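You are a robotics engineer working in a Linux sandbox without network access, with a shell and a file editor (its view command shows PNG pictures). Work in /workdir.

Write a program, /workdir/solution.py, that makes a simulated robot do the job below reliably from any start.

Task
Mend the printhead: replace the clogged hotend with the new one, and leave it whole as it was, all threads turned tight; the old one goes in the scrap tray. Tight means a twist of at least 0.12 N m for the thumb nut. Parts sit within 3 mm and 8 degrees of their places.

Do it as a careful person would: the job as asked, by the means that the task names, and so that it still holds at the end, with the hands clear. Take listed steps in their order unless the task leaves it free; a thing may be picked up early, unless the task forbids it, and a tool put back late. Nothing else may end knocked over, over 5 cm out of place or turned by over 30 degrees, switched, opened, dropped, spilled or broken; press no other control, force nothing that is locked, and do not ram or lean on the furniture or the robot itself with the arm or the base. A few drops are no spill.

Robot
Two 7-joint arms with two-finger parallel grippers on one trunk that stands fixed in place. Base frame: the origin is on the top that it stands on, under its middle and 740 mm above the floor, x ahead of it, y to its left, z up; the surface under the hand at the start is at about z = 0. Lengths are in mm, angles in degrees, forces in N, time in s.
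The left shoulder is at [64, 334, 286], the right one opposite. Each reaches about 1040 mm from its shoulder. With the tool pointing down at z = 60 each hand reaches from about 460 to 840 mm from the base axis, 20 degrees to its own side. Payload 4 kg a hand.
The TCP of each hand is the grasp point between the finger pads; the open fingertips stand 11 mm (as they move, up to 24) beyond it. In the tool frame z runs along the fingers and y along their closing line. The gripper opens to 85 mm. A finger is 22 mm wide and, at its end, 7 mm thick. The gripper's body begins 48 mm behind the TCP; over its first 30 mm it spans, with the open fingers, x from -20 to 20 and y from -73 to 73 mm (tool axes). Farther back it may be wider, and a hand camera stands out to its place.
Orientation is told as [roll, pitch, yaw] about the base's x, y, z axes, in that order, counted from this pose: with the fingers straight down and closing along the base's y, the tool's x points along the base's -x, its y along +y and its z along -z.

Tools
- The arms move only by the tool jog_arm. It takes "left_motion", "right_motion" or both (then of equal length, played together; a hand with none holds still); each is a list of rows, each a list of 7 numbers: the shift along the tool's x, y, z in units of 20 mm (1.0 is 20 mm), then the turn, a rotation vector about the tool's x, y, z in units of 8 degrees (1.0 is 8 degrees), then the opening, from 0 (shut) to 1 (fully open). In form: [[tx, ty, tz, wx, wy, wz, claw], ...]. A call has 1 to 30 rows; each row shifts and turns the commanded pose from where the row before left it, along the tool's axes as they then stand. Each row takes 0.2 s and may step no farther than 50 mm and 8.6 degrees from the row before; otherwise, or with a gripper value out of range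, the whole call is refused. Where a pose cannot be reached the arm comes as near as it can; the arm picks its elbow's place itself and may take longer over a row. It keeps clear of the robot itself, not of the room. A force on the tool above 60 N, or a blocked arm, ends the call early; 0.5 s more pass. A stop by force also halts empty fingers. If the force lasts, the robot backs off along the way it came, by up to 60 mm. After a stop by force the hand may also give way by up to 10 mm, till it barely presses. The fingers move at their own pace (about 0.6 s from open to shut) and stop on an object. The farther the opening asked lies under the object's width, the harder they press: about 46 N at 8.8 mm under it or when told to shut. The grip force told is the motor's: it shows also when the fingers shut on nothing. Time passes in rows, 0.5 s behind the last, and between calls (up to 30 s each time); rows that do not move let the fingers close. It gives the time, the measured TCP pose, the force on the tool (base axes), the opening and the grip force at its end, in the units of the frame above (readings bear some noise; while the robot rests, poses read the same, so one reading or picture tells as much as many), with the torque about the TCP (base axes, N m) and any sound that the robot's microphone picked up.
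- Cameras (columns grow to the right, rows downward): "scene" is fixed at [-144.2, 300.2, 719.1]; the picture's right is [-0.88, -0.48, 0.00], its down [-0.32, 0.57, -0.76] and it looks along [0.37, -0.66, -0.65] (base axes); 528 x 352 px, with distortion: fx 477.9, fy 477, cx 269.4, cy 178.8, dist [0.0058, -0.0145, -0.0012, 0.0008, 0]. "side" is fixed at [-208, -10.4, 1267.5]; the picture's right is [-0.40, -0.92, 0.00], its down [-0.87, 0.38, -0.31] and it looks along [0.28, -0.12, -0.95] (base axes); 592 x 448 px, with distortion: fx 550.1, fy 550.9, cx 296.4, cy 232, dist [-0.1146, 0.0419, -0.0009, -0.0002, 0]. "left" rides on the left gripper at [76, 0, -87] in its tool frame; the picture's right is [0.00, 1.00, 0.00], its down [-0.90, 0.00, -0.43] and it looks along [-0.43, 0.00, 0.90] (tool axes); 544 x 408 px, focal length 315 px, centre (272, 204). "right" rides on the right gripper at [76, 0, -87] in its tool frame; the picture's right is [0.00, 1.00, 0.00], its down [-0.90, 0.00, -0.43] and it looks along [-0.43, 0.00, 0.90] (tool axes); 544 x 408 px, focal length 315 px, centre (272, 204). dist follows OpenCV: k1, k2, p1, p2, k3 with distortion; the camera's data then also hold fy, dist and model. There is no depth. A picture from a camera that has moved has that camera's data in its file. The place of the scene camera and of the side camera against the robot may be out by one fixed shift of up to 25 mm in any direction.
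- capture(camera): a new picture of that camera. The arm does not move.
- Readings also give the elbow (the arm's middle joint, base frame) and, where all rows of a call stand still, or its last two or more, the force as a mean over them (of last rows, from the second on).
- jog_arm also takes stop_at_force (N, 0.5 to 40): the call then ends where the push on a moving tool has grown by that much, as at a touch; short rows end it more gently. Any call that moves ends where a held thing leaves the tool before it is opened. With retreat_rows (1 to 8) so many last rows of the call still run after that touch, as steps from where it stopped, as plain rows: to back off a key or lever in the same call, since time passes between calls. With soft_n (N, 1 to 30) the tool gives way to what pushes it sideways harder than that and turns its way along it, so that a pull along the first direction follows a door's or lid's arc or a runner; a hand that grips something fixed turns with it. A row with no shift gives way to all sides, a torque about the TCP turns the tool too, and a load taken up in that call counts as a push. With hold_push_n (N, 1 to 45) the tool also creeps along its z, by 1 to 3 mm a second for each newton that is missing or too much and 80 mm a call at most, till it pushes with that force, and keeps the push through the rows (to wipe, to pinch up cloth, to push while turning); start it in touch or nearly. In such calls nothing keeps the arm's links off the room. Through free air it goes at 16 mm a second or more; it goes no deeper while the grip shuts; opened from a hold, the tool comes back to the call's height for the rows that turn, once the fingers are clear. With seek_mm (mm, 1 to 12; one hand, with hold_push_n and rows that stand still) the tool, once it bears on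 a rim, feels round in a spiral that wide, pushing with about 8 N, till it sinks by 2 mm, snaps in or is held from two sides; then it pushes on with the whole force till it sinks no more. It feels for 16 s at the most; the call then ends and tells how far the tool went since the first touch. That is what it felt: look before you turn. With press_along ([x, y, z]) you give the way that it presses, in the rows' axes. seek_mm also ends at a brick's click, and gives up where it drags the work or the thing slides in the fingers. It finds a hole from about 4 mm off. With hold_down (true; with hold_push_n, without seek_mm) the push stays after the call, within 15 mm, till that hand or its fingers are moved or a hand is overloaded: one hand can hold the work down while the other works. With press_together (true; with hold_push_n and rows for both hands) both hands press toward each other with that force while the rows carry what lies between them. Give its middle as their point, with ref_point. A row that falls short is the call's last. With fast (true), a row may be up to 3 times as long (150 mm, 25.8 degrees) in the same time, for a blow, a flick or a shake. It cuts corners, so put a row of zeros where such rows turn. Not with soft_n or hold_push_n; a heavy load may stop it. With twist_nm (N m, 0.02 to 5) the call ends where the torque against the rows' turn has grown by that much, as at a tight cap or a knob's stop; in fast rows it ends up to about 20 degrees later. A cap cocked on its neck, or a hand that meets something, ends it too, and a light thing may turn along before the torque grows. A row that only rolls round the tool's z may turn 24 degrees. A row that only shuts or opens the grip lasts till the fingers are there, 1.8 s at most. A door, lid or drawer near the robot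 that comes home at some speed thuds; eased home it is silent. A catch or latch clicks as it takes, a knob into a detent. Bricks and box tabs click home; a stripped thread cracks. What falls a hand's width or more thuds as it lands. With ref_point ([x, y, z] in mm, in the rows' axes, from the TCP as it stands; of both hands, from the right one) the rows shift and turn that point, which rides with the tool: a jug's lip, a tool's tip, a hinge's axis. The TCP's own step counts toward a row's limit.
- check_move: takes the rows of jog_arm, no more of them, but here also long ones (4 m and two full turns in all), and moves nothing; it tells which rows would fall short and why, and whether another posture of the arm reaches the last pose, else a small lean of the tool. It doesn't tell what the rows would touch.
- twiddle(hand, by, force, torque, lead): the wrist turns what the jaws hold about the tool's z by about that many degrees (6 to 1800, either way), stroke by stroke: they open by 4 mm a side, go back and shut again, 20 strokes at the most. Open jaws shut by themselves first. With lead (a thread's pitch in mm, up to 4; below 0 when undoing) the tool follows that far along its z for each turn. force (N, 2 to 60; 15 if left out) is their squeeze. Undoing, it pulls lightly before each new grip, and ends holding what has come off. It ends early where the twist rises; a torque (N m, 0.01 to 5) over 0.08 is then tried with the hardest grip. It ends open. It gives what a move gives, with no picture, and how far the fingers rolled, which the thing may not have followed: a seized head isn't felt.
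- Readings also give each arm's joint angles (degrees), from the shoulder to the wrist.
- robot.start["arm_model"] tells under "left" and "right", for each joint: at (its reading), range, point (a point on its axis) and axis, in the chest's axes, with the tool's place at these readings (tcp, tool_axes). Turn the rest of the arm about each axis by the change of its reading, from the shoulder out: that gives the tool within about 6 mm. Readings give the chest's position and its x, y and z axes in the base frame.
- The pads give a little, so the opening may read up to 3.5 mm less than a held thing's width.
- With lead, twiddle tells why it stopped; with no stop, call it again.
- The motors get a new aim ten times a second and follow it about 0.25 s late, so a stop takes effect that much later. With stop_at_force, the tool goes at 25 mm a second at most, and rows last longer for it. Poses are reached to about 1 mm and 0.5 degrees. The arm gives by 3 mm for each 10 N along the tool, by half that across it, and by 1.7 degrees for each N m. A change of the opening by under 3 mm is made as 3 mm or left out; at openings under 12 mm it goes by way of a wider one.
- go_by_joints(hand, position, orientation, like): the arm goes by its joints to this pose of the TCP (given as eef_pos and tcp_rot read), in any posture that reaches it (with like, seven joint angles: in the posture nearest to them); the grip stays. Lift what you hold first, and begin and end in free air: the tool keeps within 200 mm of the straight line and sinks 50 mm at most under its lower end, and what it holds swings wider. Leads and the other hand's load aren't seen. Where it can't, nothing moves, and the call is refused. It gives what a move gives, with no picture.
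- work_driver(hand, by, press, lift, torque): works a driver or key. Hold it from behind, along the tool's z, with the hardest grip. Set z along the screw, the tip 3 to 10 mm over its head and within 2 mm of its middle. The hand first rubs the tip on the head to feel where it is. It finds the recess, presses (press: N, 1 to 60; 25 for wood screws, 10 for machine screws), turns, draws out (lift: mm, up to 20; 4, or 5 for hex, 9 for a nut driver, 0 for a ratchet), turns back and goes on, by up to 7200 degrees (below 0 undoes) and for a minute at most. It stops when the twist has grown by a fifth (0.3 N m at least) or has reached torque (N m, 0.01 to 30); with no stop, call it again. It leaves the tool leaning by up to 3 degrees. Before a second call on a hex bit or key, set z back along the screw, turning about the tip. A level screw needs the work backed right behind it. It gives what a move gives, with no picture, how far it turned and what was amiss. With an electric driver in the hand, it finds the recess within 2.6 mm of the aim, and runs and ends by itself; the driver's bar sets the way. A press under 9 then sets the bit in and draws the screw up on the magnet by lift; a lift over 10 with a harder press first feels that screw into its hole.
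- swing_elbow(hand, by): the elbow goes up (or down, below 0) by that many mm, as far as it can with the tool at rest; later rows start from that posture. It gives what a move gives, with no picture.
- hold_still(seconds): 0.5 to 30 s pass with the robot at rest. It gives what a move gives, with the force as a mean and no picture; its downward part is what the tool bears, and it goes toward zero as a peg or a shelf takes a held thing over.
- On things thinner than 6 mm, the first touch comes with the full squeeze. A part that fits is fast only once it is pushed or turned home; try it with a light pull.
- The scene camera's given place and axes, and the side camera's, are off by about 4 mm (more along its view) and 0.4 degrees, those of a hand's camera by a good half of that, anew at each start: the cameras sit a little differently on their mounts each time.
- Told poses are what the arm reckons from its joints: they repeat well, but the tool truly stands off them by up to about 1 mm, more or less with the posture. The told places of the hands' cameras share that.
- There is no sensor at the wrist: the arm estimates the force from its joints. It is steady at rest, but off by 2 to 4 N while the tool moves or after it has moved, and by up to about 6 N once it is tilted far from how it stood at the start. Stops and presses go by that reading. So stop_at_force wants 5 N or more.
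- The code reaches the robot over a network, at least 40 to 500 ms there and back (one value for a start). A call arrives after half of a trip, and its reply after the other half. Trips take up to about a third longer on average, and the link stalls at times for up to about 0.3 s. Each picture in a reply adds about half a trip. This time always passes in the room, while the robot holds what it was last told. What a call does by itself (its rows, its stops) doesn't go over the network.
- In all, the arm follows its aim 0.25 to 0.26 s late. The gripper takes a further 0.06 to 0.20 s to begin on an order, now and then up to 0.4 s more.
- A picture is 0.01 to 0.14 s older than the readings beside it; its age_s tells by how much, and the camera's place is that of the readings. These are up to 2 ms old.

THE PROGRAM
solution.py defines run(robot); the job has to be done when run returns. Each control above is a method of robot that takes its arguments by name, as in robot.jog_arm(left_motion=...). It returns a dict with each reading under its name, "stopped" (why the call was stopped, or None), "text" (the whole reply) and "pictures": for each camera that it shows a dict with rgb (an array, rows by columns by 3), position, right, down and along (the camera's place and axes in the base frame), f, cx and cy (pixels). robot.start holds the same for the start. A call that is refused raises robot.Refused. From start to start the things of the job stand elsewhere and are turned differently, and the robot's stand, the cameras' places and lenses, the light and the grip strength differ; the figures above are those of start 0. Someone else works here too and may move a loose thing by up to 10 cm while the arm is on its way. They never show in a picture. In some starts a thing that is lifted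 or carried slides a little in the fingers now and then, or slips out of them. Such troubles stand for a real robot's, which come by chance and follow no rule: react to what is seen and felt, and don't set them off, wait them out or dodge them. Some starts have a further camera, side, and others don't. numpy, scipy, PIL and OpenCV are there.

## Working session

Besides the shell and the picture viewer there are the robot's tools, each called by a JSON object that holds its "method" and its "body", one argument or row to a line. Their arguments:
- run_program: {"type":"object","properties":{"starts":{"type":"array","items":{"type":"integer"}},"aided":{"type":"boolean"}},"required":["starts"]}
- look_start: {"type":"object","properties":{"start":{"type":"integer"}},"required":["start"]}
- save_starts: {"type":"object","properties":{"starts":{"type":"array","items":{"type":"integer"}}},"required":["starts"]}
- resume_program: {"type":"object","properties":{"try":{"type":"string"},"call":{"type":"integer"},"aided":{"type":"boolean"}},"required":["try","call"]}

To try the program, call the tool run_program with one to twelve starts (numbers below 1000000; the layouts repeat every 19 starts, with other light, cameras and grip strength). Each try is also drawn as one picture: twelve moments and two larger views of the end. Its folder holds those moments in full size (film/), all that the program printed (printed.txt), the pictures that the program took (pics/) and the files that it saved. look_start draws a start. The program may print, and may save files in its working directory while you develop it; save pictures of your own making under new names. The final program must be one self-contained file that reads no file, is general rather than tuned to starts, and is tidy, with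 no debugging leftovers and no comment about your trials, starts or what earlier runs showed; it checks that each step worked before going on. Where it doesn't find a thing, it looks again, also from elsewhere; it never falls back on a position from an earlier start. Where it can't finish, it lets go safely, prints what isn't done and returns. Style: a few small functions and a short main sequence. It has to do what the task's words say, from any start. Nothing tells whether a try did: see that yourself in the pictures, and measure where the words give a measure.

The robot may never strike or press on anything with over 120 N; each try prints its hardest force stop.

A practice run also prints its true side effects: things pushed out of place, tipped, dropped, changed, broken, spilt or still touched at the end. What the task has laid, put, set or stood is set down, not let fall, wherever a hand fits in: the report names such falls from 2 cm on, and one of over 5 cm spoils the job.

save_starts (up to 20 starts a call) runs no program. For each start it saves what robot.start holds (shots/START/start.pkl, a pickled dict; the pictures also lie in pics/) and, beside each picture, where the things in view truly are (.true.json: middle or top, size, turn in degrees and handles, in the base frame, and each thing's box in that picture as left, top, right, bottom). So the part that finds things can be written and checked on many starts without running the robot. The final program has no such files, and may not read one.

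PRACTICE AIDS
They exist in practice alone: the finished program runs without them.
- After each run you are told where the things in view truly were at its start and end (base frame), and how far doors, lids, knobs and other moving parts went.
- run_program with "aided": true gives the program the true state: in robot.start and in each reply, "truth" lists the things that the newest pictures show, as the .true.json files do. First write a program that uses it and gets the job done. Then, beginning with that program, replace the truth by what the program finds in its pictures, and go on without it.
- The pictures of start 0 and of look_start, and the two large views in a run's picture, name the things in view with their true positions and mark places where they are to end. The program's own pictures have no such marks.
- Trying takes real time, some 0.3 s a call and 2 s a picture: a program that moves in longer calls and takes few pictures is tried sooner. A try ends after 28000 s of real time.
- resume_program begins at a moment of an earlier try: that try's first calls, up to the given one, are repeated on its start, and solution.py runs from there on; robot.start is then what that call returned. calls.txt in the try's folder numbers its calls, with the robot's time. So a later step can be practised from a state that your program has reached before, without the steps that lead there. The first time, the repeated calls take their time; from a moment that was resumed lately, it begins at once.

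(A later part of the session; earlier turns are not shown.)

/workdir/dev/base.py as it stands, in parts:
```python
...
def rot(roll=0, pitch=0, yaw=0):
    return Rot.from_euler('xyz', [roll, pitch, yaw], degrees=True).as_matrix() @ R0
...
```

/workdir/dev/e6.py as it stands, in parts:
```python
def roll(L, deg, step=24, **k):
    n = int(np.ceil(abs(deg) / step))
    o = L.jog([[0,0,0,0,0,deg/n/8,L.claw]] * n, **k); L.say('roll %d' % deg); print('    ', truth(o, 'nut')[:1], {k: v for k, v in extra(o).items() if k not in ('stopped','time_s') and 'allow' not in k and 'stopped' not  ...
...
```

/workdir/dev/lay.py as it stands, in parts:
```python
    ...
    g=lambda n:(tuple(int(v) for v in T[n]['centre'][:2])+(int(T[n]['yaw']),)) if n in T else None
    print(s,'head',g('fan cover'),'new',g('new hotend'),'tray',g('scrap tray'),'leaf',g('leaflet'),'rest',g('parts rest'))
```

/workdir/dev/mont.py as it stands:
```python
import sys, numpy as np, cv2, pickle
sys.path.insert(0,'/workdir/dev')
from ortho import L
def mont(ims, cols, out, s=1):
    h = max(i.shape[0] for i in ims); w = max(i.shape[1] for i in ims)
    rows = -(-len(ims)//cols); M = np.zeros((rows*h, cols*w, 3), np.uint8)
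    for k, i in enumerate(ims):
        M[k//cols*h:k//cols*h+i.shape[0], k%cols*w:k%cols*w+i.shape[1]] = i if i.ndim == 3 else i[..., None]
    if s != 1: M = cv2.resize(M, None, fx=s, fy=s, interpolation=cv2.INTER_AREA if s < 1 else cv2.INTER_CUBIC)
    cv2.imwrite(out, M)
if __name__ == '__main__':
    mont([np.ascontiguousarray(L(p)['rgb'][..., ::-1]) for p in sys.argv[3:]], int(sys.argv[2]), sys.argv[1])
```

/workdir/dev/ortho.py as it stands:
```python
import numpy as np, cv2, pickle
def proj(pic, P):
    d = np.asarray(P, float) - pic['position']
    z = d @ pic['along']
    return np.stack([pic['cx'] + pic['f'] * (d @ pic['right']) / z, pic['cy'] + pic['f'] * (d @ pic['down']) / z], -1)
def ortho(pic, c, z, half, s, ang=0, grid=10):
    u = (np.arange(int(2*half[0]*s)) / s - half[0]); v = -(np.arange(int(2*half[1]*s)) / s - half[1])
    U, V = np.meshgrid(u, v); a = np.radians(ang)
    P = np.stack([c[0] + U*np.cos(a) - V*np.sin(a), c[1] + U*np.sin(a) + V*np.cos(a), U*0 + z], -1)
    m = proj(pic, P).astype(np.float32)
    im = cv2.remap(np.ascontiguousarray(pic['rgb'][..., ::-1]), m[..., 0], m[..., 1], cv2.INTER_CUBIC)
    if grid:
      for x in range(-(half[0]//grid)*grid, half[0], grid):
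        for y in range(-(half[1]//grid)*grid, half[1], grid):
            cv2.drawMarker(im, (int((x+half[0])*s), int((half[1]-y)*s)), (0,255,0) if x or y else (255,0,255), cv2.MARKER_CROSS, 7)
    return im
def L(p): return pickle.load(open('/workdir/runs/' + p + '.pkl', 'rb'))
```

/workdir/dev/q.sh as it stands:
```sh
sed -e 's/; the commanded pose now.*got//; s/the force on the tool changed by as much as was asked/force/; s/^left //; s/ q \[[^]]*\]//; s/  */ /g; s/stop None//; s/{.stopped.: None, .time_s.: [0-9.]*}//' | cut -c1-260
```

```bash
cd /workdir; cat dev/e7.py | head -60; for r in 007_start0 008_start0; do echo == $r; tail -45 runs/$r/printed.txt | sh dev/q.sh | cut -c1-220; done
```

```text
import re
def edge(L, via, c, d, r0, z, R, gap):
    p0, R0_, cl = L.p, L.R, L.claw; L.claw = gap / 85; rows = []
    a = np.array([c[0] + d[0] * r0, c[1] + d[1] * r0, z])
    for p in (via, a + [0, 0, max(0, 200 - z)], a):
        rows += L.rows(p, R, n=1); L.p, L.R = np.array(p, float), R
    rows += L.rows(a - np.array([d[0], d[1], 0]) * 108, R, n=27)
    L.p, L.R, L.claw = p0, R0_, cl
    t = L.r.check_move(left_motion=rows)['text']
    m = re.search(r'short: row (\d+).*?\(row \d+: (.*?);', t)
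    return (r0 - 4 * (int(m[1]) - 4), m[2][-12:]) if m else t
def run(robot):
    L = Hand(robot, 'left'); Rt = Hand(robot, 'right')
    Rt.go([Rt.p[0], Rt.p[1], 380])
    byjoints(Rt, [0,-25,90,110,30,70,-90])
    L.go([250, -50, 380], rot(0,0,135), gap=28)
    via = [260,-150,250]
    for gap in (28, 85):
      L.grip(gap)
      for yaw in (180, 90):
        print('base', gap, yaw, [(z, edge(L, via, (60,-330), (1,0), 180, z, rot(0,0,yaw), gap)) for z in (22, 64, 93, 130, 200)])
    L.grip(28)
    print('base from y', [(z, edge(L, via, (60,-330), (0,1), 190, z, rot(0,0,270), 28)) for z in (22, 64, 93, 130, 200)])
    print('base diag', [(z, edge(L, via, (60,-330), (.707,.707), 190, z, rot(0,0,225), 28)) for z in (22, 64, 93, 130, 200)])
    print('base cam', [(z, edge(L, via, (60,-330), (0,1), 230, z, rot(0,0,90), 28)) for z in (22, 64, 93, 130, 200)])
    for lean in (10, 20, 30):
        print('lean', lean, [(z, edge(L, via, (60,-330), (1,0), 160, z, rot(0,lean,180), 28)) for z in (22, 64, 93)])
    print('mast x', [(z, edge(L, via, (0,0), (1,0), 170, z, rot(0,0,180), 28)) for z in (22, 64, 93, 130, 200, 300)])
    print('mast y', [(z, edge(L, [200,-150,250], (0,0), (0,-1), 170, z, rot(0,0,90), 28)) for z in (22, 64, 93, 130, 200, 300)])
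    print('mast cam', [(z, edge(L, via, (0,0), (1,0), 220, z, rot(0,0,0), 28)) for z in (22, 64, 93, 130, 200, 300)])
    L.go([150,-100,380], rot(0,0,180)); L.look('s1'); L.look('sc', 'scene'); L.look('sd', 'side')
== 007_start0
grip 8 -> [170.1 -65.3 112.4] [ 0. -0.2 -89.6] gap 17.3 gf 45.4 F [-0.9 1.2 -1.2] T [-0.19, -0.32, -0.02]  t 210.1
go [170. -66. 108.] -> [170.1 -66.1 108.7] [ -0.2 -0.1 -135.3] gap 17.3 gf 46.2 F [-0.6 1.4 -0.4] T [-0.28, -0.31, 0.12]  t 212.2
go [170. -66. 106.] -> [170.1 -66.6 106. ] [ -0.3 -0.1 -135.1] gap 17.3 gf 45.7 F [-0.5 0.7 -0.6] T [-0.19, -0.32, 0.14]  t 213.9
go [170. -66. 105.] -> [169.7 -65.5 104.8] [ -0.2 -0.1 -135.1] gap 17.3 gf 45.3 F [-0.2 0.2 -0.6] T [-0.17, -0.26, 0.16]  t 214.9
go [170. -66. 94.] -> [170. -65.9 97.8] [ -0.2 -0.1 -135.1] gap 17.3 gf 46.2 F [-1.1 0.3 -0.2] T [-0.19, -0.25, 0.13] stop stopped in row 11 (left hand): force t 218.0
[('thumb nut', [170.0, -66.0, 77.0], 29.0, 0)]
go [170. -66. 108.] -> [170.2 -65.8 108.3] [ -0.2 -0.1 -135.1] gap 17.3 gf 45.5 F [ 0.1 -0.3 -2.5] T [0.03, -0.15, 0.04]  t 219.0
go [170.7 -66. 106. ] -> [170.9 -67.2 106. ] [ -0.2 -0.1 -135.1] gap 17.3 gf 45.9 F [ 0.3 -0.2 -1.3] T [-0.07, -0.13, 0.08]  t 220.2
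go [170.7 -66. 105. ] -> [170.7 -65.6 104.7] [ -0.3 -0.2 -135.1] gap 17.3 gf 45.9 F [-0.3 -1.1 -0.7] T [-0.01, -0.11, 0.05]  t 221.2
go [170.7 -66. 94. ] -> [170.3 -65.7 98.1] [ -0.2 -0.1 -135.1] gap 17.3 gf 45.8 F [-0.8 -0.7 0.4] T [-0.01, -0.17, 0.07] stop stopped in row 10 (left hand): force t 224.2
[('thumb nut', [170.0, -66.0, 77.0], 29.0, 0)]
go [170.7 -66. 108. ] -> [171.2 -65. 108.1] [ -0.2 -0.1 -135.1] gap 17.3 gf 45.8 F [-0.1 0.7 -2.2] T [-0.17, -0.14, 0.04]  t 225.5
go [171.4 -66. 106. ] -> [170.9 -66.5 106. ] [ -0.3 -0.1 -135.1] gap 17.3 gf 46.0 F [ 0.5 1.6 -1.6] T [-0.27, -0.05, 0.08]  t 226.6
go [171.4 -66. 105. ] -> [170.9 -66.3 105.9] [ -0.3 -0.3 -135.2] gap 17.3 gf 46.3 F [-1.6 1. 0.6] T [-0.28, 0.0, 0.09]  t 227.6
go [171.4 -66. 94. ] -> [171.2 -65.9 105.6] [ -0.4 -0.3 -135.1] gap 17.3 gf 45.6 F [-0.2 1.5 -1.5] T [-0.22, -0.08, 0.07] stop stopped in row 4 (left hand): force t 229.3
[('thumb nut', [171.0, -66.0, 85.0], 29.0, 0)]
go [171.4 -66. 108. ] -> [172.3 -66.4 107.7] [ -0.2 0.2 -135.2] gap 17.3 gf 45.3 F [-0.4 0.4 -1.3] T [-0.13, -0.22, 0.01]  t 230.4
go [172.2 -66. 106. ] -> [171.9 -65.2 106.4] [ -0.2 0.2 -135.1] gap 17.3 gf 45.8 F [0. 0.1 0. ] T [-0.07, -0.17, 0.04]  t 231.4
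go [172.2 -66. 105. ] -> [172.3 -66.2 106.4] [ -0.3 0.2 -135.2] gap 17.3 gf 45.8 F [-0.5 0.5 2.4] T [-0.06, -0.12, 0.01]  t 232.6
go [172.2 -66. 94. ] -> [172.5 -66.2 106.4] [ -0.2 0.2 -135.2] gap 17.3 gf 46.4 F [ 0.3 -0.3 0.4] T [-0.03, -0.12, -0.02] stop stopped in row 3 (left hand): force t 234.3
[('thumb nut', [172.0, -67.0, 86.0], 29.0, 0)]
seek -> [170.4 -65.4 98.2] [ -0.1 -0.1 -135.2] gap 17.3 gf 45.2 F [-1.1 0.5 0.2] T [-0.18, -0.29, 0.04] stop stopped in row 3 (left hand): it sank and bears again, or is held from two sides; the commanded pose is now the
{'stopped': 'stopped in row 3 (left hand): it sank and bears again, or is held from two sides; the commanded pose is now the measured one', 'time_s': 238.9, "left joints allow a turn about the tool's z of": [360.0, -50.0
still -> [170.4 -65.4 98.2] [ -0.1 -0.1 -135.2] gap 17.3 gf 46.2 F [-1.2 0.7 -0.3] T [-0.18, -0.29, 0.04]  t 240.4
go [172.2 -66. 108. ] -> [172.2 -66. 108.3] [ -0.2 -0.1 -135.2] gap 17.3 gf 45.9 F [ 0.4 0.5 -1.7] T [-0.19, -0.02, 0.0]  t 241.7
go [170. -66. 106.] -> [170. -65.8 105.9] [ -0.2 0. -135.2] gap 17.3 gf 45.8 F [0.7 0.8 0. ] T [-0.24, -0.01, 0.03]  t 242.7
go [170. -66. 105.] -> [170.2 -66.1 104.8] [ -0.2 -0.1 -135.2] gap 17.3 gf 46.0 F [1.4 1.6 0.3] T [-0.36, 0.05, 0.08]  t 243.8
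go [170. -66. 94.] -> [170.4 -65.5 98.4] [ -0.2 0. -135.2] gap 17.3 gf 45.9 F [-0.7 0.9 -0.5] T [-0.14, -0.23, -0.01] stop stopped in row 11 (left hand): force t 246.9
grip 16 -> [170.3 -65.6 98.2] [ -0.2 0. -135.2] gap 17.3 gf 17.1 F [ 0.5 0.7 -1.5] T [-0.19, -0.05, -0.04]  t 248.7
roll 200 -> [170.3 -65.7 98.1] [ -0.3 0. -169.6] gap 17.3 gf 17.8 F [-0.7 -0.2 -1.1] T [-0.13, -0.17, 0.03] stop stopped in row 3 (left hand): the torque grew by the amount asked; the commanded pose is now the measured o
 [('thumb nut', [170.0, -66.0, 77.0], -5.0, 0)] None ['stopped in row 3 (left hand)']
== 008_start0
grip 27 -> [170.7 -65.9 94.3] [ -0.1 0.1 -15.4] gap 26.7 gf 0.2 F [-0.6 2. 0.1] T [-0.41, -0.26, 0.09]  t 321.6
grip 16 -> [169.7 -66.1 94.9] [ -0.1 -0.3 -135.2] gap 17.3 gf 17.4 F [ 1.3 1. -0.1] T [-0.12, 0.09, 0.03]  t 326.9
roll 240 -> [170.2 -65.8 94.5] [ -0.2 0.1 -15.3] gap 17.3 gf 17.2 F [0.4 2.6 1. ] T [-0.02, -0.29, -0.02]  t 330.9
 [('thumb nut', [170.0, -66.0, 73.0], -89.0, 0)] {}
grip 27 -> [169.8 -66.2 95.3] [ -0.1 0. -15.4] gap 26.7 gf 0.1 F [-0.1 0.6 -0.1] T [-0.08, -0.14, -0.01]  t 332.3
grip 16 -> [169.6 -66.5 93.8] [ -0.3 -0.3 -135.2] gap 17.3 gf 17.1 F [-0.9 1.2 0.9] T [-0.23, -0.22, 0.11]  t 338.0
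roll 240 -> [170.6 -66. 94.1] [ -0.1 0. -15.3] gap 17.6 gf 18.6 F [-0.3 4.1 -1.4] T [-0.18, -0.21, 0.02]  t 341.9
 [('thumb nut', [170.0, -66.0, 72.0], 37.0, 0)] {}
grip 27 -> [169.8 -66.6 94.3] [ -0.1 0. -15.4] gap 26.7 gf 0.1 F [ 0.1 -0.8 -0.4] T [0.06, -0.16, 0.01]  t 343.3
grip 16 -> [170. -66.1 93.7] [ 0. -0.4 -135.3] gap 17.6 gf 17.2 F [ 2.2 1. -1.7] T [-0.3, 0.08, 0.0]  t 348.9
roll 240 -> [170.2 -65.6 94.7] [ -0.2 -0.1 -15.3] gap 17.6 gf 16.3 F [-0.2 2.2 1.9] T [-0.23, -0.18, 0.05]  t 352.8
 [('thumb nut', [170.0, -66.0, 72.0], 32.0, 0)] {}
grip 27 -> [170.2 -66.1 93.4] [ 0.2 0.2 -15.3] gap 26.7 gf 0.1 F [ 0.7 0.7 -0.2] T [-0.18, -0.04, 0.04]  t 354.1
grip 16 -> [169.7 -66.2 93.8] [ 0. -0.4 -135.1] gap 17.6 gf 17.2 F [-1.1 -1.1 -0.2] T [0.06, -0.21, 0.11]  t 359.6
roll 240 -> [170.4 -65.6 94.9] [ -0.2 0. -15.3] gap 17.6 gf 17.4 F [-1.8 2.3 0.3] T [-0.21, -0.49, 0.18]  t 363.6
 [('thumb nut', [170.0, -66.0, 72.0], 27.0, 0)] {}
grip 27 -> [169.1 -66.3 93.8] [ -0.2 0. -15.3] gap 26.7 gf 0.1 F [-1.3 2. -2. ] T [-0.37, -0.46, 0.12]  t 364.9
grip 8 -> [169.2 -66.6 93.7] [ -0.3 -0.1 -135.3] gap 17.6 gf 39.6 F [-1.8 1.3 0.2] T [-0.19, -0.3, 0.12]  t 370.4
roll 1 -> [169.1 -66.7 93.6] [ -0.3 -0.2 -135.7] gap 17.3 gf 39.6 F [-3.3 -0.3 -0.6] T [-0.17, -0.24, 0.23]  t 371.5
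 [('thumb nut', [170.0, -66.0, 72.0], 30.0, 0)] {}
roll 1 -> [169.2 -66.5 93.6] [ -0.1 -0.5 -137. ] gap 17.6 gf 39.7 F [-3. -0.7 -0.9] T [-0.04, -0.1, 0.18]  t 372.6
 [('thumb nut', [170.0, -66.0, 72.0], 30.0, 0)] {}
roll 1 -> [169.1 -66.5 93.6] [ 0. -0.2 -137.8] gap 17.6 gf 39.7 F [-3.1 -0.3 -1.6] T [-0.2, -0.09, 0.18]  t 373.6
 [('thumb nut', [170.0, -66.0, 72.0], 29.0, 0)] {}
roll 1 -> [169.1 -66.5 93.6] [ -0.1 -0.3 -138.8] gap 17.6 gf 39.9 F [-2.9 -1.2 -0.9] T [-0.03, -0.06, 0.16]  t 374.8
 [('thumb nut', [170.0, -66.0, 72.0], 28.0, 0)] {}
roll 1 -> [169.2 -66.5 93.6] [ -0.3 -0.4 -139.6] gap 17.6 gf 39.5 F [-2.8 -0.3 -1.7] T [-0.17, -0.03, 0.17]  t 375.9
 [('thumb nut', [170.0, -66.0, 72.0], 27.0, 0)] {}
roll 1 -> [169.3 -66.4 93.5] [ -0.2 -0.4 -140.8] gap 17.6 gf 40.2 F [-3. -0.3 -1.3] T [-0.2, -0.05, 0.22]  t 377.0
 [('thumb nut', [170.0, -66.0, 72.0], 27.0, 0)] {}
roll 4 -> [169.8 -66.2 93.3] [ -0.3 -0.3 -144.7] gap 17.6 gf 40.0 F [ 0.2 1.8 -1.1] T [-0.23, -0.05, 0.27]  t 378.1
 [('thumb nut', [170.0, -66.0, 72.0], 27.0, 0)] {}
roll 4 -> [169.5 -66.4 93.3] [ -0.2 -0.3 -148.6] gap 18.1 gf 40.8 F [-0.5 1.1 -0.2] T [-0.22, -0.22, 0.26]  t 379.2
 [('thumb nut', [170.0, -66.0, 72.0], 27.0, 0)] {}
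roll 4 -> [169.8 -66.1 93.3] [ 0. -0.3 -152.9] gap 18.1 gf 41.2 F [-1.1 -0.3 -0.9] T [0.07, -0.27, 0.2]  t 380.3
 [('thumb nut', [170.0, -66.0, 72.0], 27.0, 0)] {}
roll 30 -> [169.6 -66.1 92.9] [ -0.3 -0.1 177.2] gap 18.1 gf 40.7 F [ 0.5 0.2 -0.5] T [-0.16, -0.21, 0.3]  t 381.7
 [('thumb nut', [170.0, -66.0, 72.0], 27.0, 0)] {}
roll 30 -> [169.8 -65.9 93. ] [ 0.1 -0.3 146.7] gap 18.1 gf 41.5 F [-0.1 1.1 -1.7] T [-0.28, -0.14, 0.18]  t 383.0
 [('thumb nut', [170.0, -66.0, 72.0], 27.0, 0)] {}
roll 30 -> [170. -66.2 93.4] [ 0.1 -0.2 116.8] gap 18.1 gf 41.4 F [ 0.4 1. -0.5] T [-0.24, -0.13, 0.25]  t 384.4
 [('thumb nut', [170.0, -66.0, 72.0], 27.0, 0)] {}
roll 30 -> [169.9 -66.6 93.4] [ 0.2 0. 86.8] gap 18.1 gf 41.4 F [-1.6 1. -0.8] T [-0.28, -0.42, 0.16]  t 385.7
 [('thumb nut', [170.0, -66.0, 72.0], 27.0, 0)] {}
grip 27 -> [169.9 -66.6 93.4] [ 0.2 0. 86.8] gap 26.7 gf 0.1 F [-1.3 1.1 -0.7] T [-0.29, -0.37, 0.02]  t 387.4
```

```bash
cd /workdir; cat > dev/t2.py <<'E'
import sys; sys.path.insert(0,'/workdir/dev')
from mont import *
from scipy.optimize import minimize
np.set_printoptions(precision=2, suppress=True, linewidth=200)
s0=pickle.load(open('shots/0/start.pkl','rb')); p=s0['pictures']['left']
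print(p['position'], p['right'], p['down'], p['along'], s0['left_eef_pos'], s0['left_tcp_rot'], p.keys())
A=np.radians(25.5)
AX=np.array([[0,1,0],[-np.cos(A),0,-np.sin(A)],[-np.sin(A),0,np.cos(A)]])
def prj(P,off):
    l=(P-(np.array([76,0,-87.])+off))@AX.T
    return np.array([271.5,203.5])+314.6*l[...,:2]/l[...,2:]
def segs(g,d):
    tip=11.1; out=[]
    t1,t2,ln,wx=d
    for s in (1,-1):
        out+=[((-wx,s*g,tip-7),(-wx,s*g,tip-34)),((-6,s*g,tip),(6,s*g,tip)),((wx,s*(g+t1),tip-3),(wx,s*(g+t1),tip-ln+2)),((wx,s*(g+t2),tip-2),(wx,s*(g+t2),tip-ln+2)),((wx,s*(g+2),tip),(wx,s*(g+6),tip)),((wx,s*(g+2),tip-ln),(wx,s*(g+6),tip-ln))]
    return np.array(out,float)
ims=[]
for p in ['010_start20/s1','010_start26/s3','010_start36/s3','010_start23/r2']:
    pic=L(p); im=pic['rgb'][...,::-1]
    im=(255*(im/255.)**.6).astype(np.uint8); im=cv2.resize(im,None,fx=4,fy=4,interpolation=cv2.INTER_CUBIC)
    for a,b in prj(segs(42.6,(1.3,7,37.5,11)),np.zeros(3)):
        cv2.line(im,tuple(((a+.5)*4).astype(int)),tuple(((b+.5)*4).astype(int)),(0,255,0),1)
    ims.append(np.hstack([im[920:1480,240:720],im[920:1480,1460:1940]]))
mont(ims,2,'v/a.png')
E
python dev/t2.py
```

```text
[293.7 -72.7 442.5] [ 0.  1. -0.] [0.9  0.   0.43] [ 0.43 -0.   -0.9 ] [369.0, -72.7, 355.6] [0.0, 0.0, 0.0] dict_keys(['position', 'right', 'down', 'along', 'f', 'cx', 'cy', 'age_s', 'rgb'])
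```

View /workdir/v/a.png

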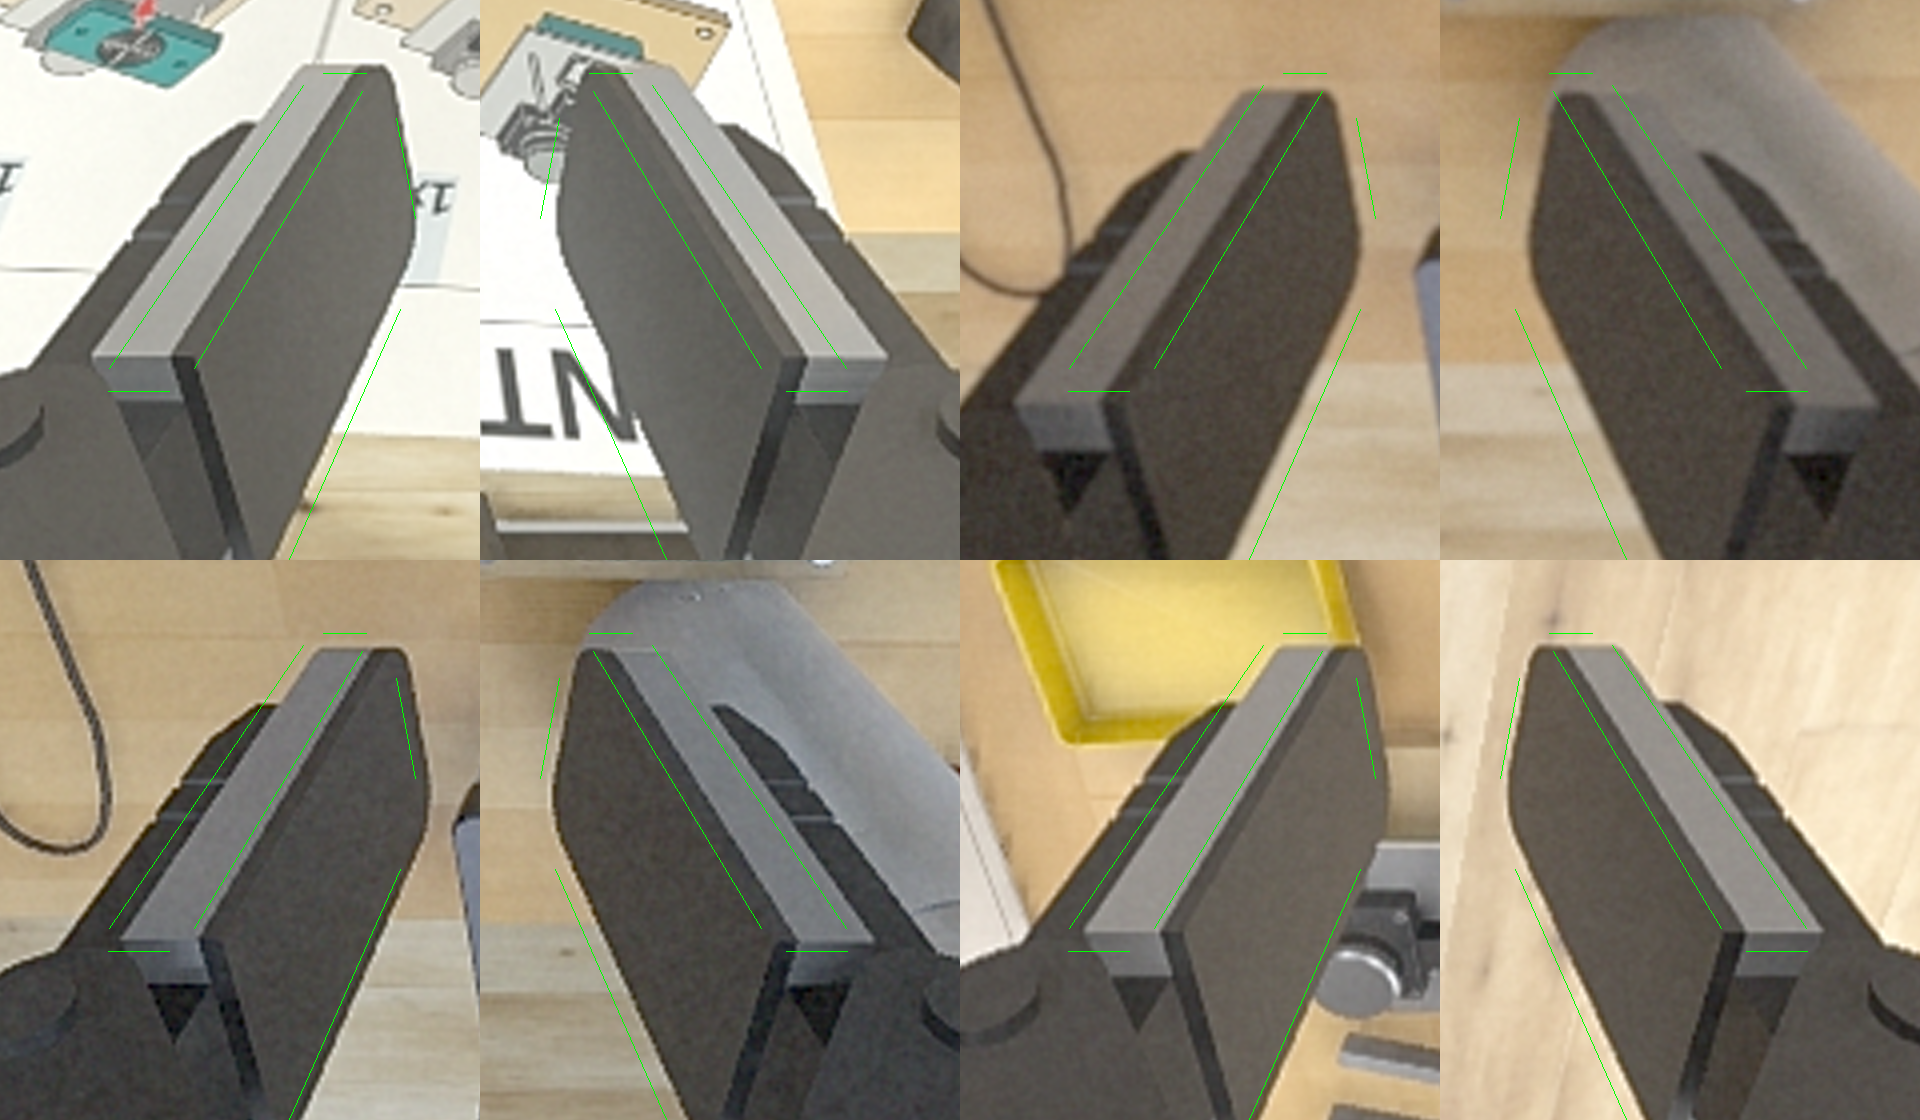

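```bash
cd /workdir; cat > dev/t3.py <<'E'
import sys; sys.path.insert(0,'/workdir/dev')
from mont import *
from base import rot
from scipy.optimize import minimize
from scipy.ndimage import map_coordinates
np.set_printoptions(precision=3, suppress=True, linewidth=200)
for s in (0,1,2,3,7):
    s0=pickle.load(open(f'shots/{s}/start.pkl','rb'))
    for h in ('left','right'):
        p=s0['pictures'][h]; R=rot(*s0[h+'_tcp_rot']); print(s,h,R.T@(np.array(p['position'])-s0[h+'_eef_pos']), np.degrees(np.arctan2(*(R.T@p['along'])[[0,2]])), p['f'], s0[h+'_finger_gap'])
E
python dev/t3.py; cat runs/010_start20/pics/006_left.json
```

```text
0 left [ 75.3   0.  -86.9] -25.486253814825297 314.6 85.3
0 right [ 76.1   0.2 -87. ] -25.537491833296716 314.6 85.3
1 left [ 75.6  -0.3 -86.9] -25.514340543857728 314.6 85.0
1 right [ 75.801   0.768 -87.3  ] -25.50938925868794 314.6 85.0
2 left [ 75.7   0.3 -86.9] -25.483788662529232 314.6 85.2
2 right [ 75.949  -0.467 -87.333] -25.40422752908059 314.6 85.2
3 left [ 76.048   0.    -86.933] -25.50670860792543 314.6 85.2
3 right [ 75.148  -0.1   -87.031] -25.48873149552159 314.6 85.2
7 left [ 75.148   0.131 -86.931] -25.411775518222335 314.6 85.3
7 right [ 76.148  -0.3   -86.933] -25.429852316779364 314.6 85.3
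{"position": [192.8, -119.1, 456.5], "right": [-0.0, 1.0, -0.0008], "down": [0.9013, 0.0004, 0.4331], "along": [0.4331, -0.0007, -0.9013], "f": 314.6, "cx": 272.0, "cy": 204.0, "age_s": 0.121}
```

```bash
cd /workdir; cat > dev/t3.py <<'E'
import sys; sys.path.insert(0,'/workdir/dev')
from mont import *
np.set_printoptions(precision=2, suppress=True, linewidth=200)
for n in ['003_start0/gap%d'%g for g in (85,60,46,30,18,0)]+['004_start0/'+x for x in 'c2 c3 d2 d3 h2 h3 p2 p3'.split()]+['010_start23/'+x for x in 's1 s2 s3 s4 h1 h2 h3 r1 r2'.split()]:
    p=L(n); print(n, p['R'].T@(p['position']-p['tcp']), p['tcp'], p['position'])
E
python dev/t3.py
```

```text
003_start0/gap85 [ 76.31  -0.2  -86.97] [270.4 170.6  50.4] [324.7 117.2 137.5]
003_start0/gap60 [ 75.81   0.01 -87.37] [270.1 169.9  49.5] [323.9 116.7 137. ]
003_start0/gap46 [ 75.96  -0.27 -87.07] [269.6 170.6  49.7] [323.7 117.5 136.9]
003_start0/gap30 [ 76.11  -0.42 -87.24] [270.  170.1  49.6] [324.1 117.  137.1]
003_start0/gap18 [ 75.98  -0.22 -87.2 ] [270.3 169.9  50.1] [324.6 116.1 136.9]
003_start0/gap0 [ 75.98  -0.22 -87.1 ] [269.7 170.4  49.9] [324.  116.6 136.6]
004_start0/c2 [ 75.8  -0.5 -86.9] [ 169.4 -100.2   78. ] [ 169.2 -176.   164.9]
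004_start0/c3 [ 75.8  -0.3 -87.1] [ 169.5 -100.2   78. ] [ 169.1 -176.   165.1]
004_start0/d2 [ 75.65  -0.4  -86.77] [169.6 -99.6  74.6] [ 169.3 -175.1  161.5]
004_start0/d3 [ 75.95  -0.37 -86.67] [ 170.  -100.4   74.7] [ 169.8 -176.2  161.5]
004_start0/h2 [ 76.05  -0.09 -87.04] [ 168.9 -100.2   64.7] [245.1 -98.8 151.6]
004_start0/h3 [ 76.1   0.2 -87.1] [168.6 -99.9  64. ] [ 244.7 -100.1  151.1]
004_start0/p2 [ 75.8   -0.25 -86.86] [169.  -99.9 119.5] [ 169.1 -176.   206.1]
004_start0/p3 [ 75.4    0.36 -87.4 ] [ 166.9 -100.1  119.7] [ 91.5 -99.7 207.1]
010_start23/s1 [ 75.95  -0.5  -87.03] [ 270.2 -120.1  369.3] [ 194.1 -120.6  456.2]
010_start23/s2 [ 75.7    0.27 -86.76] [ 270.2 -100.   330. ] [ 270.8 -176.   416.5]
010_start23/s3 [ 74.95   0.45 -86.67] [270.4 -99.8 330.5] [345.2 -99.8 417.3]
010_start23/s4 [ 76.3   -0.15 -86.63] [ 138.6 -129.4  328.9] [ 214.6 -129.4  415.8]
010_start23/h1 [ 75.8   -0.08 -86.9 ] [ 194.2 -299.9  149.9] [ 270.  -300.1  236.8]
010_start23/h2 [ 76.46  -0.24 -86.8 ] [ 180.6 -259.9  150.7] [ 180.4 -335.9  237.9]
010_start23/h3 [ 76.25   0.58 -86.84] [ 169.3 -129.9  169.5] [ 241.4 -104.6  256.2]
010_start23/r1 [ 75.19  -0.48 -87.2 ] [ 260.2 -559.7  350.8] [ 309.  -616.9  438. ]
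010_start23/r2 [ 75.05  -0.37 -86.87] [  60.6 -620.8  330.9] [  61.1 -695.7  417.9]
```

```bash
cd /workdir; cat > dev/t4.py <<'E'
import sys; sys.path.insert(0,'/workdir/dev')
from mont import *
from scipy.optimize import minimize
from scipy.ndimage import map_coordinates
import itertools
np.set_printoptions(precision=2, suppress=True, linewidth=200)
A=np.radians(25.5)
AX=np.array([[0,1,0],[-np.cos(A),0,-np.sin(A)],[-np.sin(A),0,np.cos(A)]])
def prj(P,off):
    l=(P-(np.array([76,0,-87.])+off))@AX.T
    return np.array([271.5,203.5])+314.6*l[...,:2]/l[...,2:]
def segs(g,d):
    tip=11.1; out=[]; wx=11
    t1,t2,ln,tn=d
    # dark side given as a third point
    for s in (1,-1):
        out+=[((-wx,s*g,tip-7),(-wx,s*g,tip-34),(0,s*g,0)),((-6,s*g,tip),(6,s*g,tip),(0,s*g,0)),((wx,s*(g+t1),tip-5),(wx,s*(g+t1),tip-ln+2),(0,s*g,0)),
              ((wx,s*(g+t2),tip-12),(wx,s*(g+t2),tip-ln+2),(wx,s*(g+20),0)),((wx,s*(g+1.5),tip-tn),(wx,s*(g+6),tip-tn),(wx,s*(g+3),0)),((wx,s*(g+2),tip-ln),(wx,s*(g+6),tip-ln),(wx,s*(g+3),-50))]
    return np.array(out,float)
def score(G,off,d,g,each=False):
    S=prj(segs(g,d),off); t=S[:,1]-S[:,0]; ln=np.linalg.norm(t,axis=1); n=np.stack([t[:,1],-t[:,0]],1)/ln[:,None]
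    n*=np.sign(((S[:,0]-S[:,2])*n).sum(1))[:,None]
    P=S[:,0,None]+t[:,None]*np.linspace(0,1,20)[:,None]
    v=sum(map_coordinates(G[i],[P[...,1],P[...,0]],order=3,prefilter=False)*n[:,i,None] for i in (0,1))
    v=v.mean(1)
    return v if each else v.sum()
def grads(im,s):
    b=cv2.GaussianBlur(im,(0,0),s); return np.gradient(b)[::-1]
if __name__=='__main__':
  d=np.array([1.3,7,37.5,1.]); D={}
  for s in (20,21,22,23,26,28,30,31,33,34,36,37):
    pics=[L(f'010_start{s}/{n}') for n in 's2 s3 s4 h3'.split()]
    im=np.sqrt(np.mean([p['rgb'].mean(2) for p in pics],0)).astype(np.float32); g=np.mean([p['gap'] for p in pics])/2
    G=grads(im,2.5); off=max((np.array(o,float) for o in itertools.product(range(-6,7,2),range(-6,7,2),range(-8,9,2))),key=lambda o:score(G,o,d,g))
    D[s]=[im,g,off]
  for it,sg in enumerate((1.5,.8,.8,.8)):
    for s in D:
        im,g,off=D[s][:3]; G=grads(im,sg)
        D[s]=[im,g,minimize(lambda o:-score(G,o,d,g),off,method='Nelder-Mead',options=dict(initial_simplex=off+np.vstack([np.zeros(3),np.eye(3)]),xatol=.01)).x,G]
    d=minimize(lambda d:-sum(score(G,o,d,g) for im,g,o,G in D.values()),d,method='Nelder-Mead',options=dict(initial_simplex=d+.3*np.vstack([np.zeros(4),np.eye(4)]),xatol=.01)).x
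    print(d)
  for s,(im,g,o,G) in D.items(): print(s,o,g,score(G,o,d,g,True))
  print(np.mean([v[2] for v in D.values()],0),np.std([v[2] for v in D.values()],0))
  pickle.dump({s:v[2] for s,v in D.items()},open('v/offs.pkl','wb'))
E
time python dev/t4.py
```

```text
[ 1.53  6.68 37.38  3.55]
[ 1.49  6.63 37.34  3.54]
[ 1.46  6.61 37.33  3.55]
[ 1.44  6.59 37.32  3.55]
20 [-3.77 -0.75  0.87] 42.6 [2.57 2.06 1.47 1.42 0.93 0.7  1.99 1.43 1.52 1.52 0.43 0.82]
21 [-2.03  2.95  5.04] 42.65 [2.31 1.91 1.23 1.36 1.01 0.85 2.32 2.02 1.38 1.42 1.14 0.93]
22 [-2.12 -0.22  0.56] 42.6 [2.25 1.84 1.36 1.32 0.59 0.87 1.99 1.52 1.37 1.52 0.66 0.3 ]
23 [-0.25 -0.33 -0.03] 42.65 [2.36 2.1  1.39 1.49 0.88 0.91 2.1  1.62 1.38 1.54 0.82 0.7 ]
26 [-3.87 -0.56  4.98] 42.55 [1.66 1.54 0.94 0.99 0.53 0.59 1.39 1.18 0.99 1.08 0.52 0.52]
28 [ 0.26  1.83 -2.25] 42.6 [2.09 1.92 1.34 1.41 0.84 0.87 1.93 1.66 1.36 1.47 0.92 0.8 ]
30 [ 0.82  3.13 -3.75] 42.6 [2.09 1.78 1.24 1.3  0.74 0.8  1.64 1.45 1.24 1.4  0.57 0.6 ]
31 [ 1.39 -2.39 -0.74] 42.55 [1.86 1.71 1.15 1.25 0.56 1.02 1.57 1.41 1.17 1.26 0.44 0.59]
33 [-3.36  0.67  2.8 ] 42.55 [2.15 1.91 1.25 1.31 0.65 0.65 1.92 1.55 1.3  1.36 0.7  0.67]
34 [ 1.74  0.93 -3.04] 42.65 [1.92 1.67 1.19 1.27 0.47 0.79 1.47 1.07 1.23 1.32 0.22 0.71]
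36 [-0.62 -1.3  -0.15] 42.6 [2.09 1.84 1.38 1.44 0.51 0.8  1.97 1.57 1.35 1.48 0.57 0.7 ]
37 [-0.76  1.46  3.2 ] 42.6 [2.1  1.88 1.22 1.34 0.9  0.93 1.86 1.36 1.26 1.34 0.72 0.73]
[-1.05  0.45  0.62] [1.89 1.61 2.79]
real	0m2.946s
user	0m2.688s
sys	0m0.196s
```

```bash
cd /workdir; cat > dev/t5.py <<'E'
import sys; sys.path.insert(0,'/workdir/dev')
from mont import *
from scipy.optimize import minimize
from scipy.ndimage import map_coordinates
from scipy.spatial.transform import Rotation
np.set_printoptions(precision=2, suppress=True, linewidth=200)
offs=pickle.load(open('v/offs.pkl','rb'))
def proj(pic,off,P):
    l=(P-(pic['position']+pic['R']@off))@np.array([pic[k] for k in ('right','down','along')]).T
    return np.array([271.5,203.5])+314.6*l[...,:2]/l[...,2:]
def circ(r,z,c=(0,0),n=40):
    a=np.linspace(0,2*np.pi,n,endpoint=False); return np.c_[c[0]+r*np.cos(a),c[1]+r*np.sin(a),z+0*a]
def rrect(l,w,z,r=3):
    a=np.radians(np.repeat([0,90,180,270],4)+np.tile([0,30,60,90],4)); s=np.repeat([[1,1],[-1,1],[-1,-1],[1,-1]],4,0)
    return np.c_[s*[l/2-r,w/2-r]+r*np.c_[np.cos(a),np.sin(a)],z+0*a]
def loop(pic,off,V,T,hull,sign):
    px=proj(pic,off,T(V))
    if hull: i=cv2.convexHull(px.astype(np.float32),returnPoints=False)[:,0]; V,px=V[i],px[i]
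    area=cv2.contourArea(px.astype(np.float32),True); P=[];N=[]
    d=np.roll(px,-1,0)-px; s=np.r_[0,np.cumsum(np.linalg.norm(d,axis=1))]; u=np.arange(0,s[-1],2.); k=np.searchsorted(s,u,'right')-1
    P=V[k]+(np.roll(V,-1,0)-V)[k]*((u-s[k])/np.diff(s)[k])[:,None]; N=np.c_[d[k,1],-d[k,0]]/np.diff(s)[k,None]*np.sign(area)*sign
    return P,N
def fit(pic,off,tone,loops,c,free,sg=.8):
    im=cv2.GaussianBlur(pic['rgb'].astype(np.float32)@np.array(tone,np.float32),(0,0),sg); G=np.gradient(im)[::-1]
    def T(p):
        R=Rotation.from_euler('z',p[3],degrees=True).as_matrix(); return lambda V:V@R.T+c+p[:3]
    p=np.zeros(4)
    for it in range(2):
        P,N=map(np.vstack,zip(*[loop(pic,off,V,T(p),h,s) for V,h,s in loops]))
        def f(x):
            q=p.copy(); q[free]=x; px=proj(pic,off,T(q)(P))
            v=-sum(map_coordinates(G[i],px.T[::-1],order=3,prefilter=False)*N[:,i] for i in (0,1))
            return -np.tanh(v/25).mean()
        r=minimize(f,p[free],method='Nelder-Mead',options=dict(initial_simplex=p[free]+np.vstack([np.zeros(len(free)),np.eye(len(free))]),xatol=.01)); p[free]=r.x
    return p,-r.fun
cover=[(np.vstack([rrect(46,88,55),rrect(46,88,67)]),1,1),(circ(19,67),0,-1)]
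nut=[(np.vstack([circ(9,67),circ(9,78)]),1,1)]
E=[]
for s in offs:
    row=[]
    for n in ('h1','h2'):
        pic=L(f'010_start{s}/{n}'); c=np.array([t['centre'] for t in pic['truth'] if t['name']=='fan cover'][0])*[1,1,0]
        a,sa=fit(pic,offs[s],(-1,.6,.4),cover,c,[0,1,3]); b,_=fit(pic,offs[s],(-1,.6,.4),cover,c,[0,1,2,3])
        n1,s1=fit(pic,offs[s],(1,0,-1),nut,c+[0,34,0],[0,1]); n2,s2=fit(pic,offs[s],(1,0,-1),nut,c-[0,34,0],[0,1])
        print(s,n,a[[0,1,3]],'%.2f'%sa,b[:3],n1[:2],n2[:2],'%.2f %.2f'%(s1,s2)); row.append(np.r_[a[[0,1,3]],b[:3],n1[:2],n2[:2]])
    E.append(row)
print(np.mean(E,0)); print(np.std(E,0))
E
time python dev/t5.py
```

```text
20 h1 [ 0.08 -0.2  -0.25] 0.63 [-0.38 -0.21 -0.85] [-0.65 -0.28] [-0.63 -0.1 ] 0.74 0.70
20 h2 [-0.54 -0.23  0.11] 0.77 [-0.55 -0.2  -0.41] [-0.67  0.54] [-0.38  0.09] 0.54 0.89
21 h1 [0.69 0.2  0.07] 0.58 [ 0.2   0.22 -0.89] [0.04 0.08] [0.13 0.26] 0.64 0.63
21 h2 [ 0.35 -0.26 -0.14] 0.70 [ 0.34 -0.25 -0.12] [0.23 1.71] [0.32 0.05] 0.44 0.85
22 h1 [-0.08 -0.49 -0.3 ] 0.58 [-0.42 -0.49 -0.64] [-0.34 -0.55] [-0.61 -0.38] 0.61 0.57
22 h2 [-0.32  0.24 -0.24] 0.68 [-0.35  0.27 -0.38] [-0.23  1.32] [-0.43  0.43] 0.46 0.80
23 h1 [-0.76 -0.78  0.01] 0.57 [-0.94 -0.78 -0.33] [-1.26 -0.59] [-1.46 -0.76] 0.64 0.66
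23 h2 [-0.38 -0.41 -0.01] 0.69 [-0.36 -0.43  0.26] [-0.42  1.38] [-0.31 -0.2 ] 0.46 0.86
26 h1 [-0.69 -0.47  0.09] 0.45 [-1.15 -0.48 -0.8 ] [-1.12 -0.59] [-1.02 -0.36] 0.51 0.49
26 h2 [-0.34  0.25 -0.07] 0.54 [-0.38  0.29 -0.63] [-0.62  3.14] [-0.27  0.36] 0.42 0.67
28 h1 [ 0.25 -1.06  0.19] 0.65 [ 0.08 -1.06 -0.33] [-0.6  -0.99] [-0.26 -1.06] 0.71 0.63
28 h2 [ 0.41 -0.02  0.21] 0.80 [ 0.4  -0.   -0.18] [0.16 0.84] [0.61 0.17] 0.69 0.90
30 h1 [ 0.18  0.48 -0.46] 0.53 [-0.31  0.48 -0.87] [-0.37  0.52] [-0.18  0.7 ] 0.63 0.49
30 h2 [ 0.66  0.67 -0.39] 0.65 [ 0.65  0.69 -0.17] [0.74 2.22] [0.49 0.8 ] 0.46 0.80
31 h1 [-0.51 -0.37  0.04] 0.53 [-1.08 -0.39 -1.  ] [-1.06 -0.52] [-1.26 -0.26] 0.57 0.64
31 h2 [-0.33  0.68  0.06] 0.65 [-0.38  0.75 -0.61] [-0.47  2.2 ] [-0.21  0.83] 0.49 0.85
33 h1 [-0.96  0.15  0.23] 0.50 [-1.43  0.14 -0.83] [-1.54  0.14] [-1.18  0.34] 0.58 0.52
33 h2 [-0.89  0.45 -0.06] 0.63 [-0.89  0.45 -0.08] [-0.96  2.17] [-0.85  0.64] 0.43 0.78
34 h1 [-0.32  0.26 -0.03] 0.61 [-1.1   0.26 -1.41] [-1.36  0.24] [-0.51  0.37] 0.71 0.55
34 h2 [0.29 1.15 0.14] 0.75 [ 0.25  1.25 -0.81] [0.12 2.65] [0.48 1.33] 0.51 0.88
36 h1 [-1.25 -0.53 -0.04] 0.48 [-1.58 -0.54 -0.6 ] [-1.78 -0.56] [-1.85 -0.52] 0.58 0.60
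36 h2 [-1.06  0.06 -0.09] 0.61 [-1.07  0.07 -0.08] [-1.07  1.1 ] [-1.1   0.23] 0.47 0.81
37 h1 [ 0.95 -0.55  0.07] 0.60 [ 0.4  -0.54 -1.04] [ 0.26 -0.58] [ 0.71 -0.38] 0.67 0.55
37 h2 [1.41 0.01 0.02] 0.73 [ 1.39  0.06 -0.62] [1.3  1.29] [1.46 0.25] 0.49 0.82
[[-0.2  -0.28 -0.03 -0.64 -0.28 -0.8  -0.82 -0.31 -0.68 -0.18]
 [-0.06  0.22 -0.04 -0.08  0.25 -0.32 -0.16  1.71 -0.02  0.41]]
[[0.64 0.44 0.2  0.63 0.45 0.29 0.61 0.43 0.69 0.49]
 [0.67 0.44 0.16 0.67 0.46 0.3  0.67 0.74 0.68 0.4 ]]
real	0m2.116s
user	0m2.028s
sys	0m0.095s
```

```bash
cd /workdir; python - <<'E'
import pickle, numpy as np
for s in range(19):
    s0=pickle.load(open(f'shots/{s}/start.pkl','rb'))
    print(s, s0['left_eef_pos'], s0['right_eef_pos'], s0['right_joint angles'], s0['chest position'], s0['arm_model']['left']['point'][0])
print(s0.keys())
E
grep -oh "'name': '[a-z ]*'" -r runs/*/printed.txt | sort | uniq -c; python - <<'E'
import sys; sys.path.insert(0,'/workdir/dev')
from ortho import *
from mont import mont
import pickle
offs=pickle.load(open('/workdir/v/offs.pkl','rb'))
p=L('010_start23/h2'); p['position']=p['position']+p['R']@offs[23]
q=L('010_start23/h1'); q['position']=q['position']+q['R']@offs[23]
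mont([ortho(p,(200,-300),10,(110,90),4),ortho(q,(200,-300),10,(110,90),4)],2,'/workdir/v/a.png')
E
```

```text
0 [369.0, -72.7, 355.6] [399.4, -441.5, 290.4] [44.6, 22.5, 86.7, 102.5, -23.1, 77.1, -132.8] [0.0, 0.1, 286.0] [60.0, 330.0, -128.3]
1 [452.2, -83.7, 272.3] [464.6, -561.5, 287.8] [-9.1, 24.0, 31.7, 82.5, -12.6, 77.1, -138.7] [-0.1, 0.0, 285.7] [60.0, 330.0, -128.3]
2 [451.1, -90.9, 295.4] [444.9, -466.2, 367.9] [21.9, 17.5, 58.5, 81.8, -14.9, 88.8, -144.3] [0.0, 0.1, 285.8] [60.0, 330.0, -128.3]
3 [459.7, -13.5, 380.7] [445.3, -606.8, 298.7] [-18.5, 24.2, 27.0, 79.2, -11.0, 79.1, -134.5] [0.1, 0.1, 285.9] [60.0, 330.0, -128.3]
4 [458.8, -31.0, 380.6] [441.2, -462.3, 272.6] [13.0, 17.3, 42.9, 96.6, -12.4, 70.9, -147.3] [0.0, 0.1, 285.8] [60.0, 330.0, -128.3]
5 [459.5, -15.0, 375.4] [417.0, -535.1, 309.3] [-2.8, 15.9, 36.3, 90.0, -9.6, 77.2, -139.9] [-0.0, 0.1, 286.0] [60.0, 330.0, -128.3]
6 [457.5, -50.1, 362.4] [418.0, -467.6, 376.8] [26.8, 13.7, 62.7, 84.6, -12.2, 89.0, -144.5] [-0.0, 0.1, 285.7] [60.0, 330.0, -128.3]
7 [456.8, -54.4, 380.5] [437.0, -454.3, 352.5] [31.5, 19.2, 70.2, 86.6, -18.0, 86.7, -141.3] [-0.1, 0.0, 285.8] [60.0, 330.0, -128.3]
8 [458.5, -31.7, 379.8] [378.6, -556.1, 352.1] [-15.5, 10.8, 25.1, 86.9, -4.6, 83.2, -139.4] [0.1, -0.0, 286.0] [60.0, 330.0, -128.3]
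9 [458.8, -33.0, 380.3] [462.4, -593.6, 281.8] [-14.9, 26.0, 29.2, 80.2, -12.7, 77.0, -135.6] [0.1, -0.3, 286.1] [60.0, 330.0, -128.3]
10 [457.5, -44.0, 374.2] [415.1, -503.9, 296.9] [3.9, 14.4, 38.8, 94.6, -9.3, 74.4, -143.4] [-0.2, 0.1, 285.7] [60.0, 330.0, -128.3]
11 [369.8, -69.9, 356.2] [409.1, -631.7, 314.3] [-25.7, 21.5, 22.9, 79.5, -8.3, 80.5, -131.6] [-0.3, -0.2, 285.8] [60.0, 330.0, -128.3]
12 [543.2, -9.6, 314.1] [392.0, -489.3, 309.4] [8.1, 9.8, 40.7, 97.4, -6.6, 75.3, -146.2] [-0.1, 0.1, 285.8] [60.0, 330.0, -128.3]
13 [459.6, -5.9, 380.1] [415.0, -470.6, 348.5] [19.7, 11.8, 52.0, 89.7, -9.4, 82.9, -147.2] [0.1, 0.1, 285.7] [60.0, 330.0, -128.3]
14 [460.0, -9.9, 371.7] [374.8, -459.7, 372.2] [-0.1, 3.3, 24.3, 91.4, -1.4, 85.7, -155.5] [-0.1, 0.1, 286.0] [60.0, 330.0, -128.3]
15 [543.2, -7.2, 287.0] [450.9, -496.8, 326.3] [11.9, 19.6, 50.1, 85.3, -15.0, 82.1, -141.4] [-0.0, -0.0, 285.8] [60.0, 330.0, -128.3]
16 [454.8, -67.3, 379.9] [434.3, -614.4, 315.4] [-21.2, 23.0, 25.1, 77.6, -9.6, 81.5, -134.1] [0.2, 0.0, 285.7] [60.0, 330.0, -128.3]
17 [537.7, -74.4, 291.2] [345.5, -523.0, 369.4] [-17.7, 3.9, 18.4, 91.1, -1.5, 85.2, -143.9] [-0.1, 0.1, 285.8] [60.0, 330.0, -128.3]
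18 [370.0, -66.6, 380.4] [370.4, -505.9, 359.9] [-2.2, 6.0, 31.3, 91.2, -3.1, 83.7, -146.4] [-0.2, 0.1, 285.9] [60.0, 330.0, -128.3]
dict_keys(['stopped', 'text', 'time_s', 'left_eef_pos', 'left_tcp_rot', 'left_force', 'left_ft_torque', 'left_finger_gap', 'left_grip_force', 'left_joint angles', 'left_elbow', 'right_eef_pos', 'right_tcp_rot', 'right_force', 'right_ft_torque', 'right_finger_gap', 'right_grip_force', 'right_joint angles', 'right_elbow', 'chest position', 'chest axes', 'pictures', 'arm_model'])
      5 'name': 'clogged hotend'
      5 'name': 'fan cover'
      1 'name': 'hotend clamp'
      5 'name': 'leaflet'
      5 'name': 'new hotend'
      5 'name': 'parts rest'
      5 'name': 'scrap tray'
      5 'name': 'scrap'
      4 'name': 'tape measure'
     12 'name': 'thumb nut'
```

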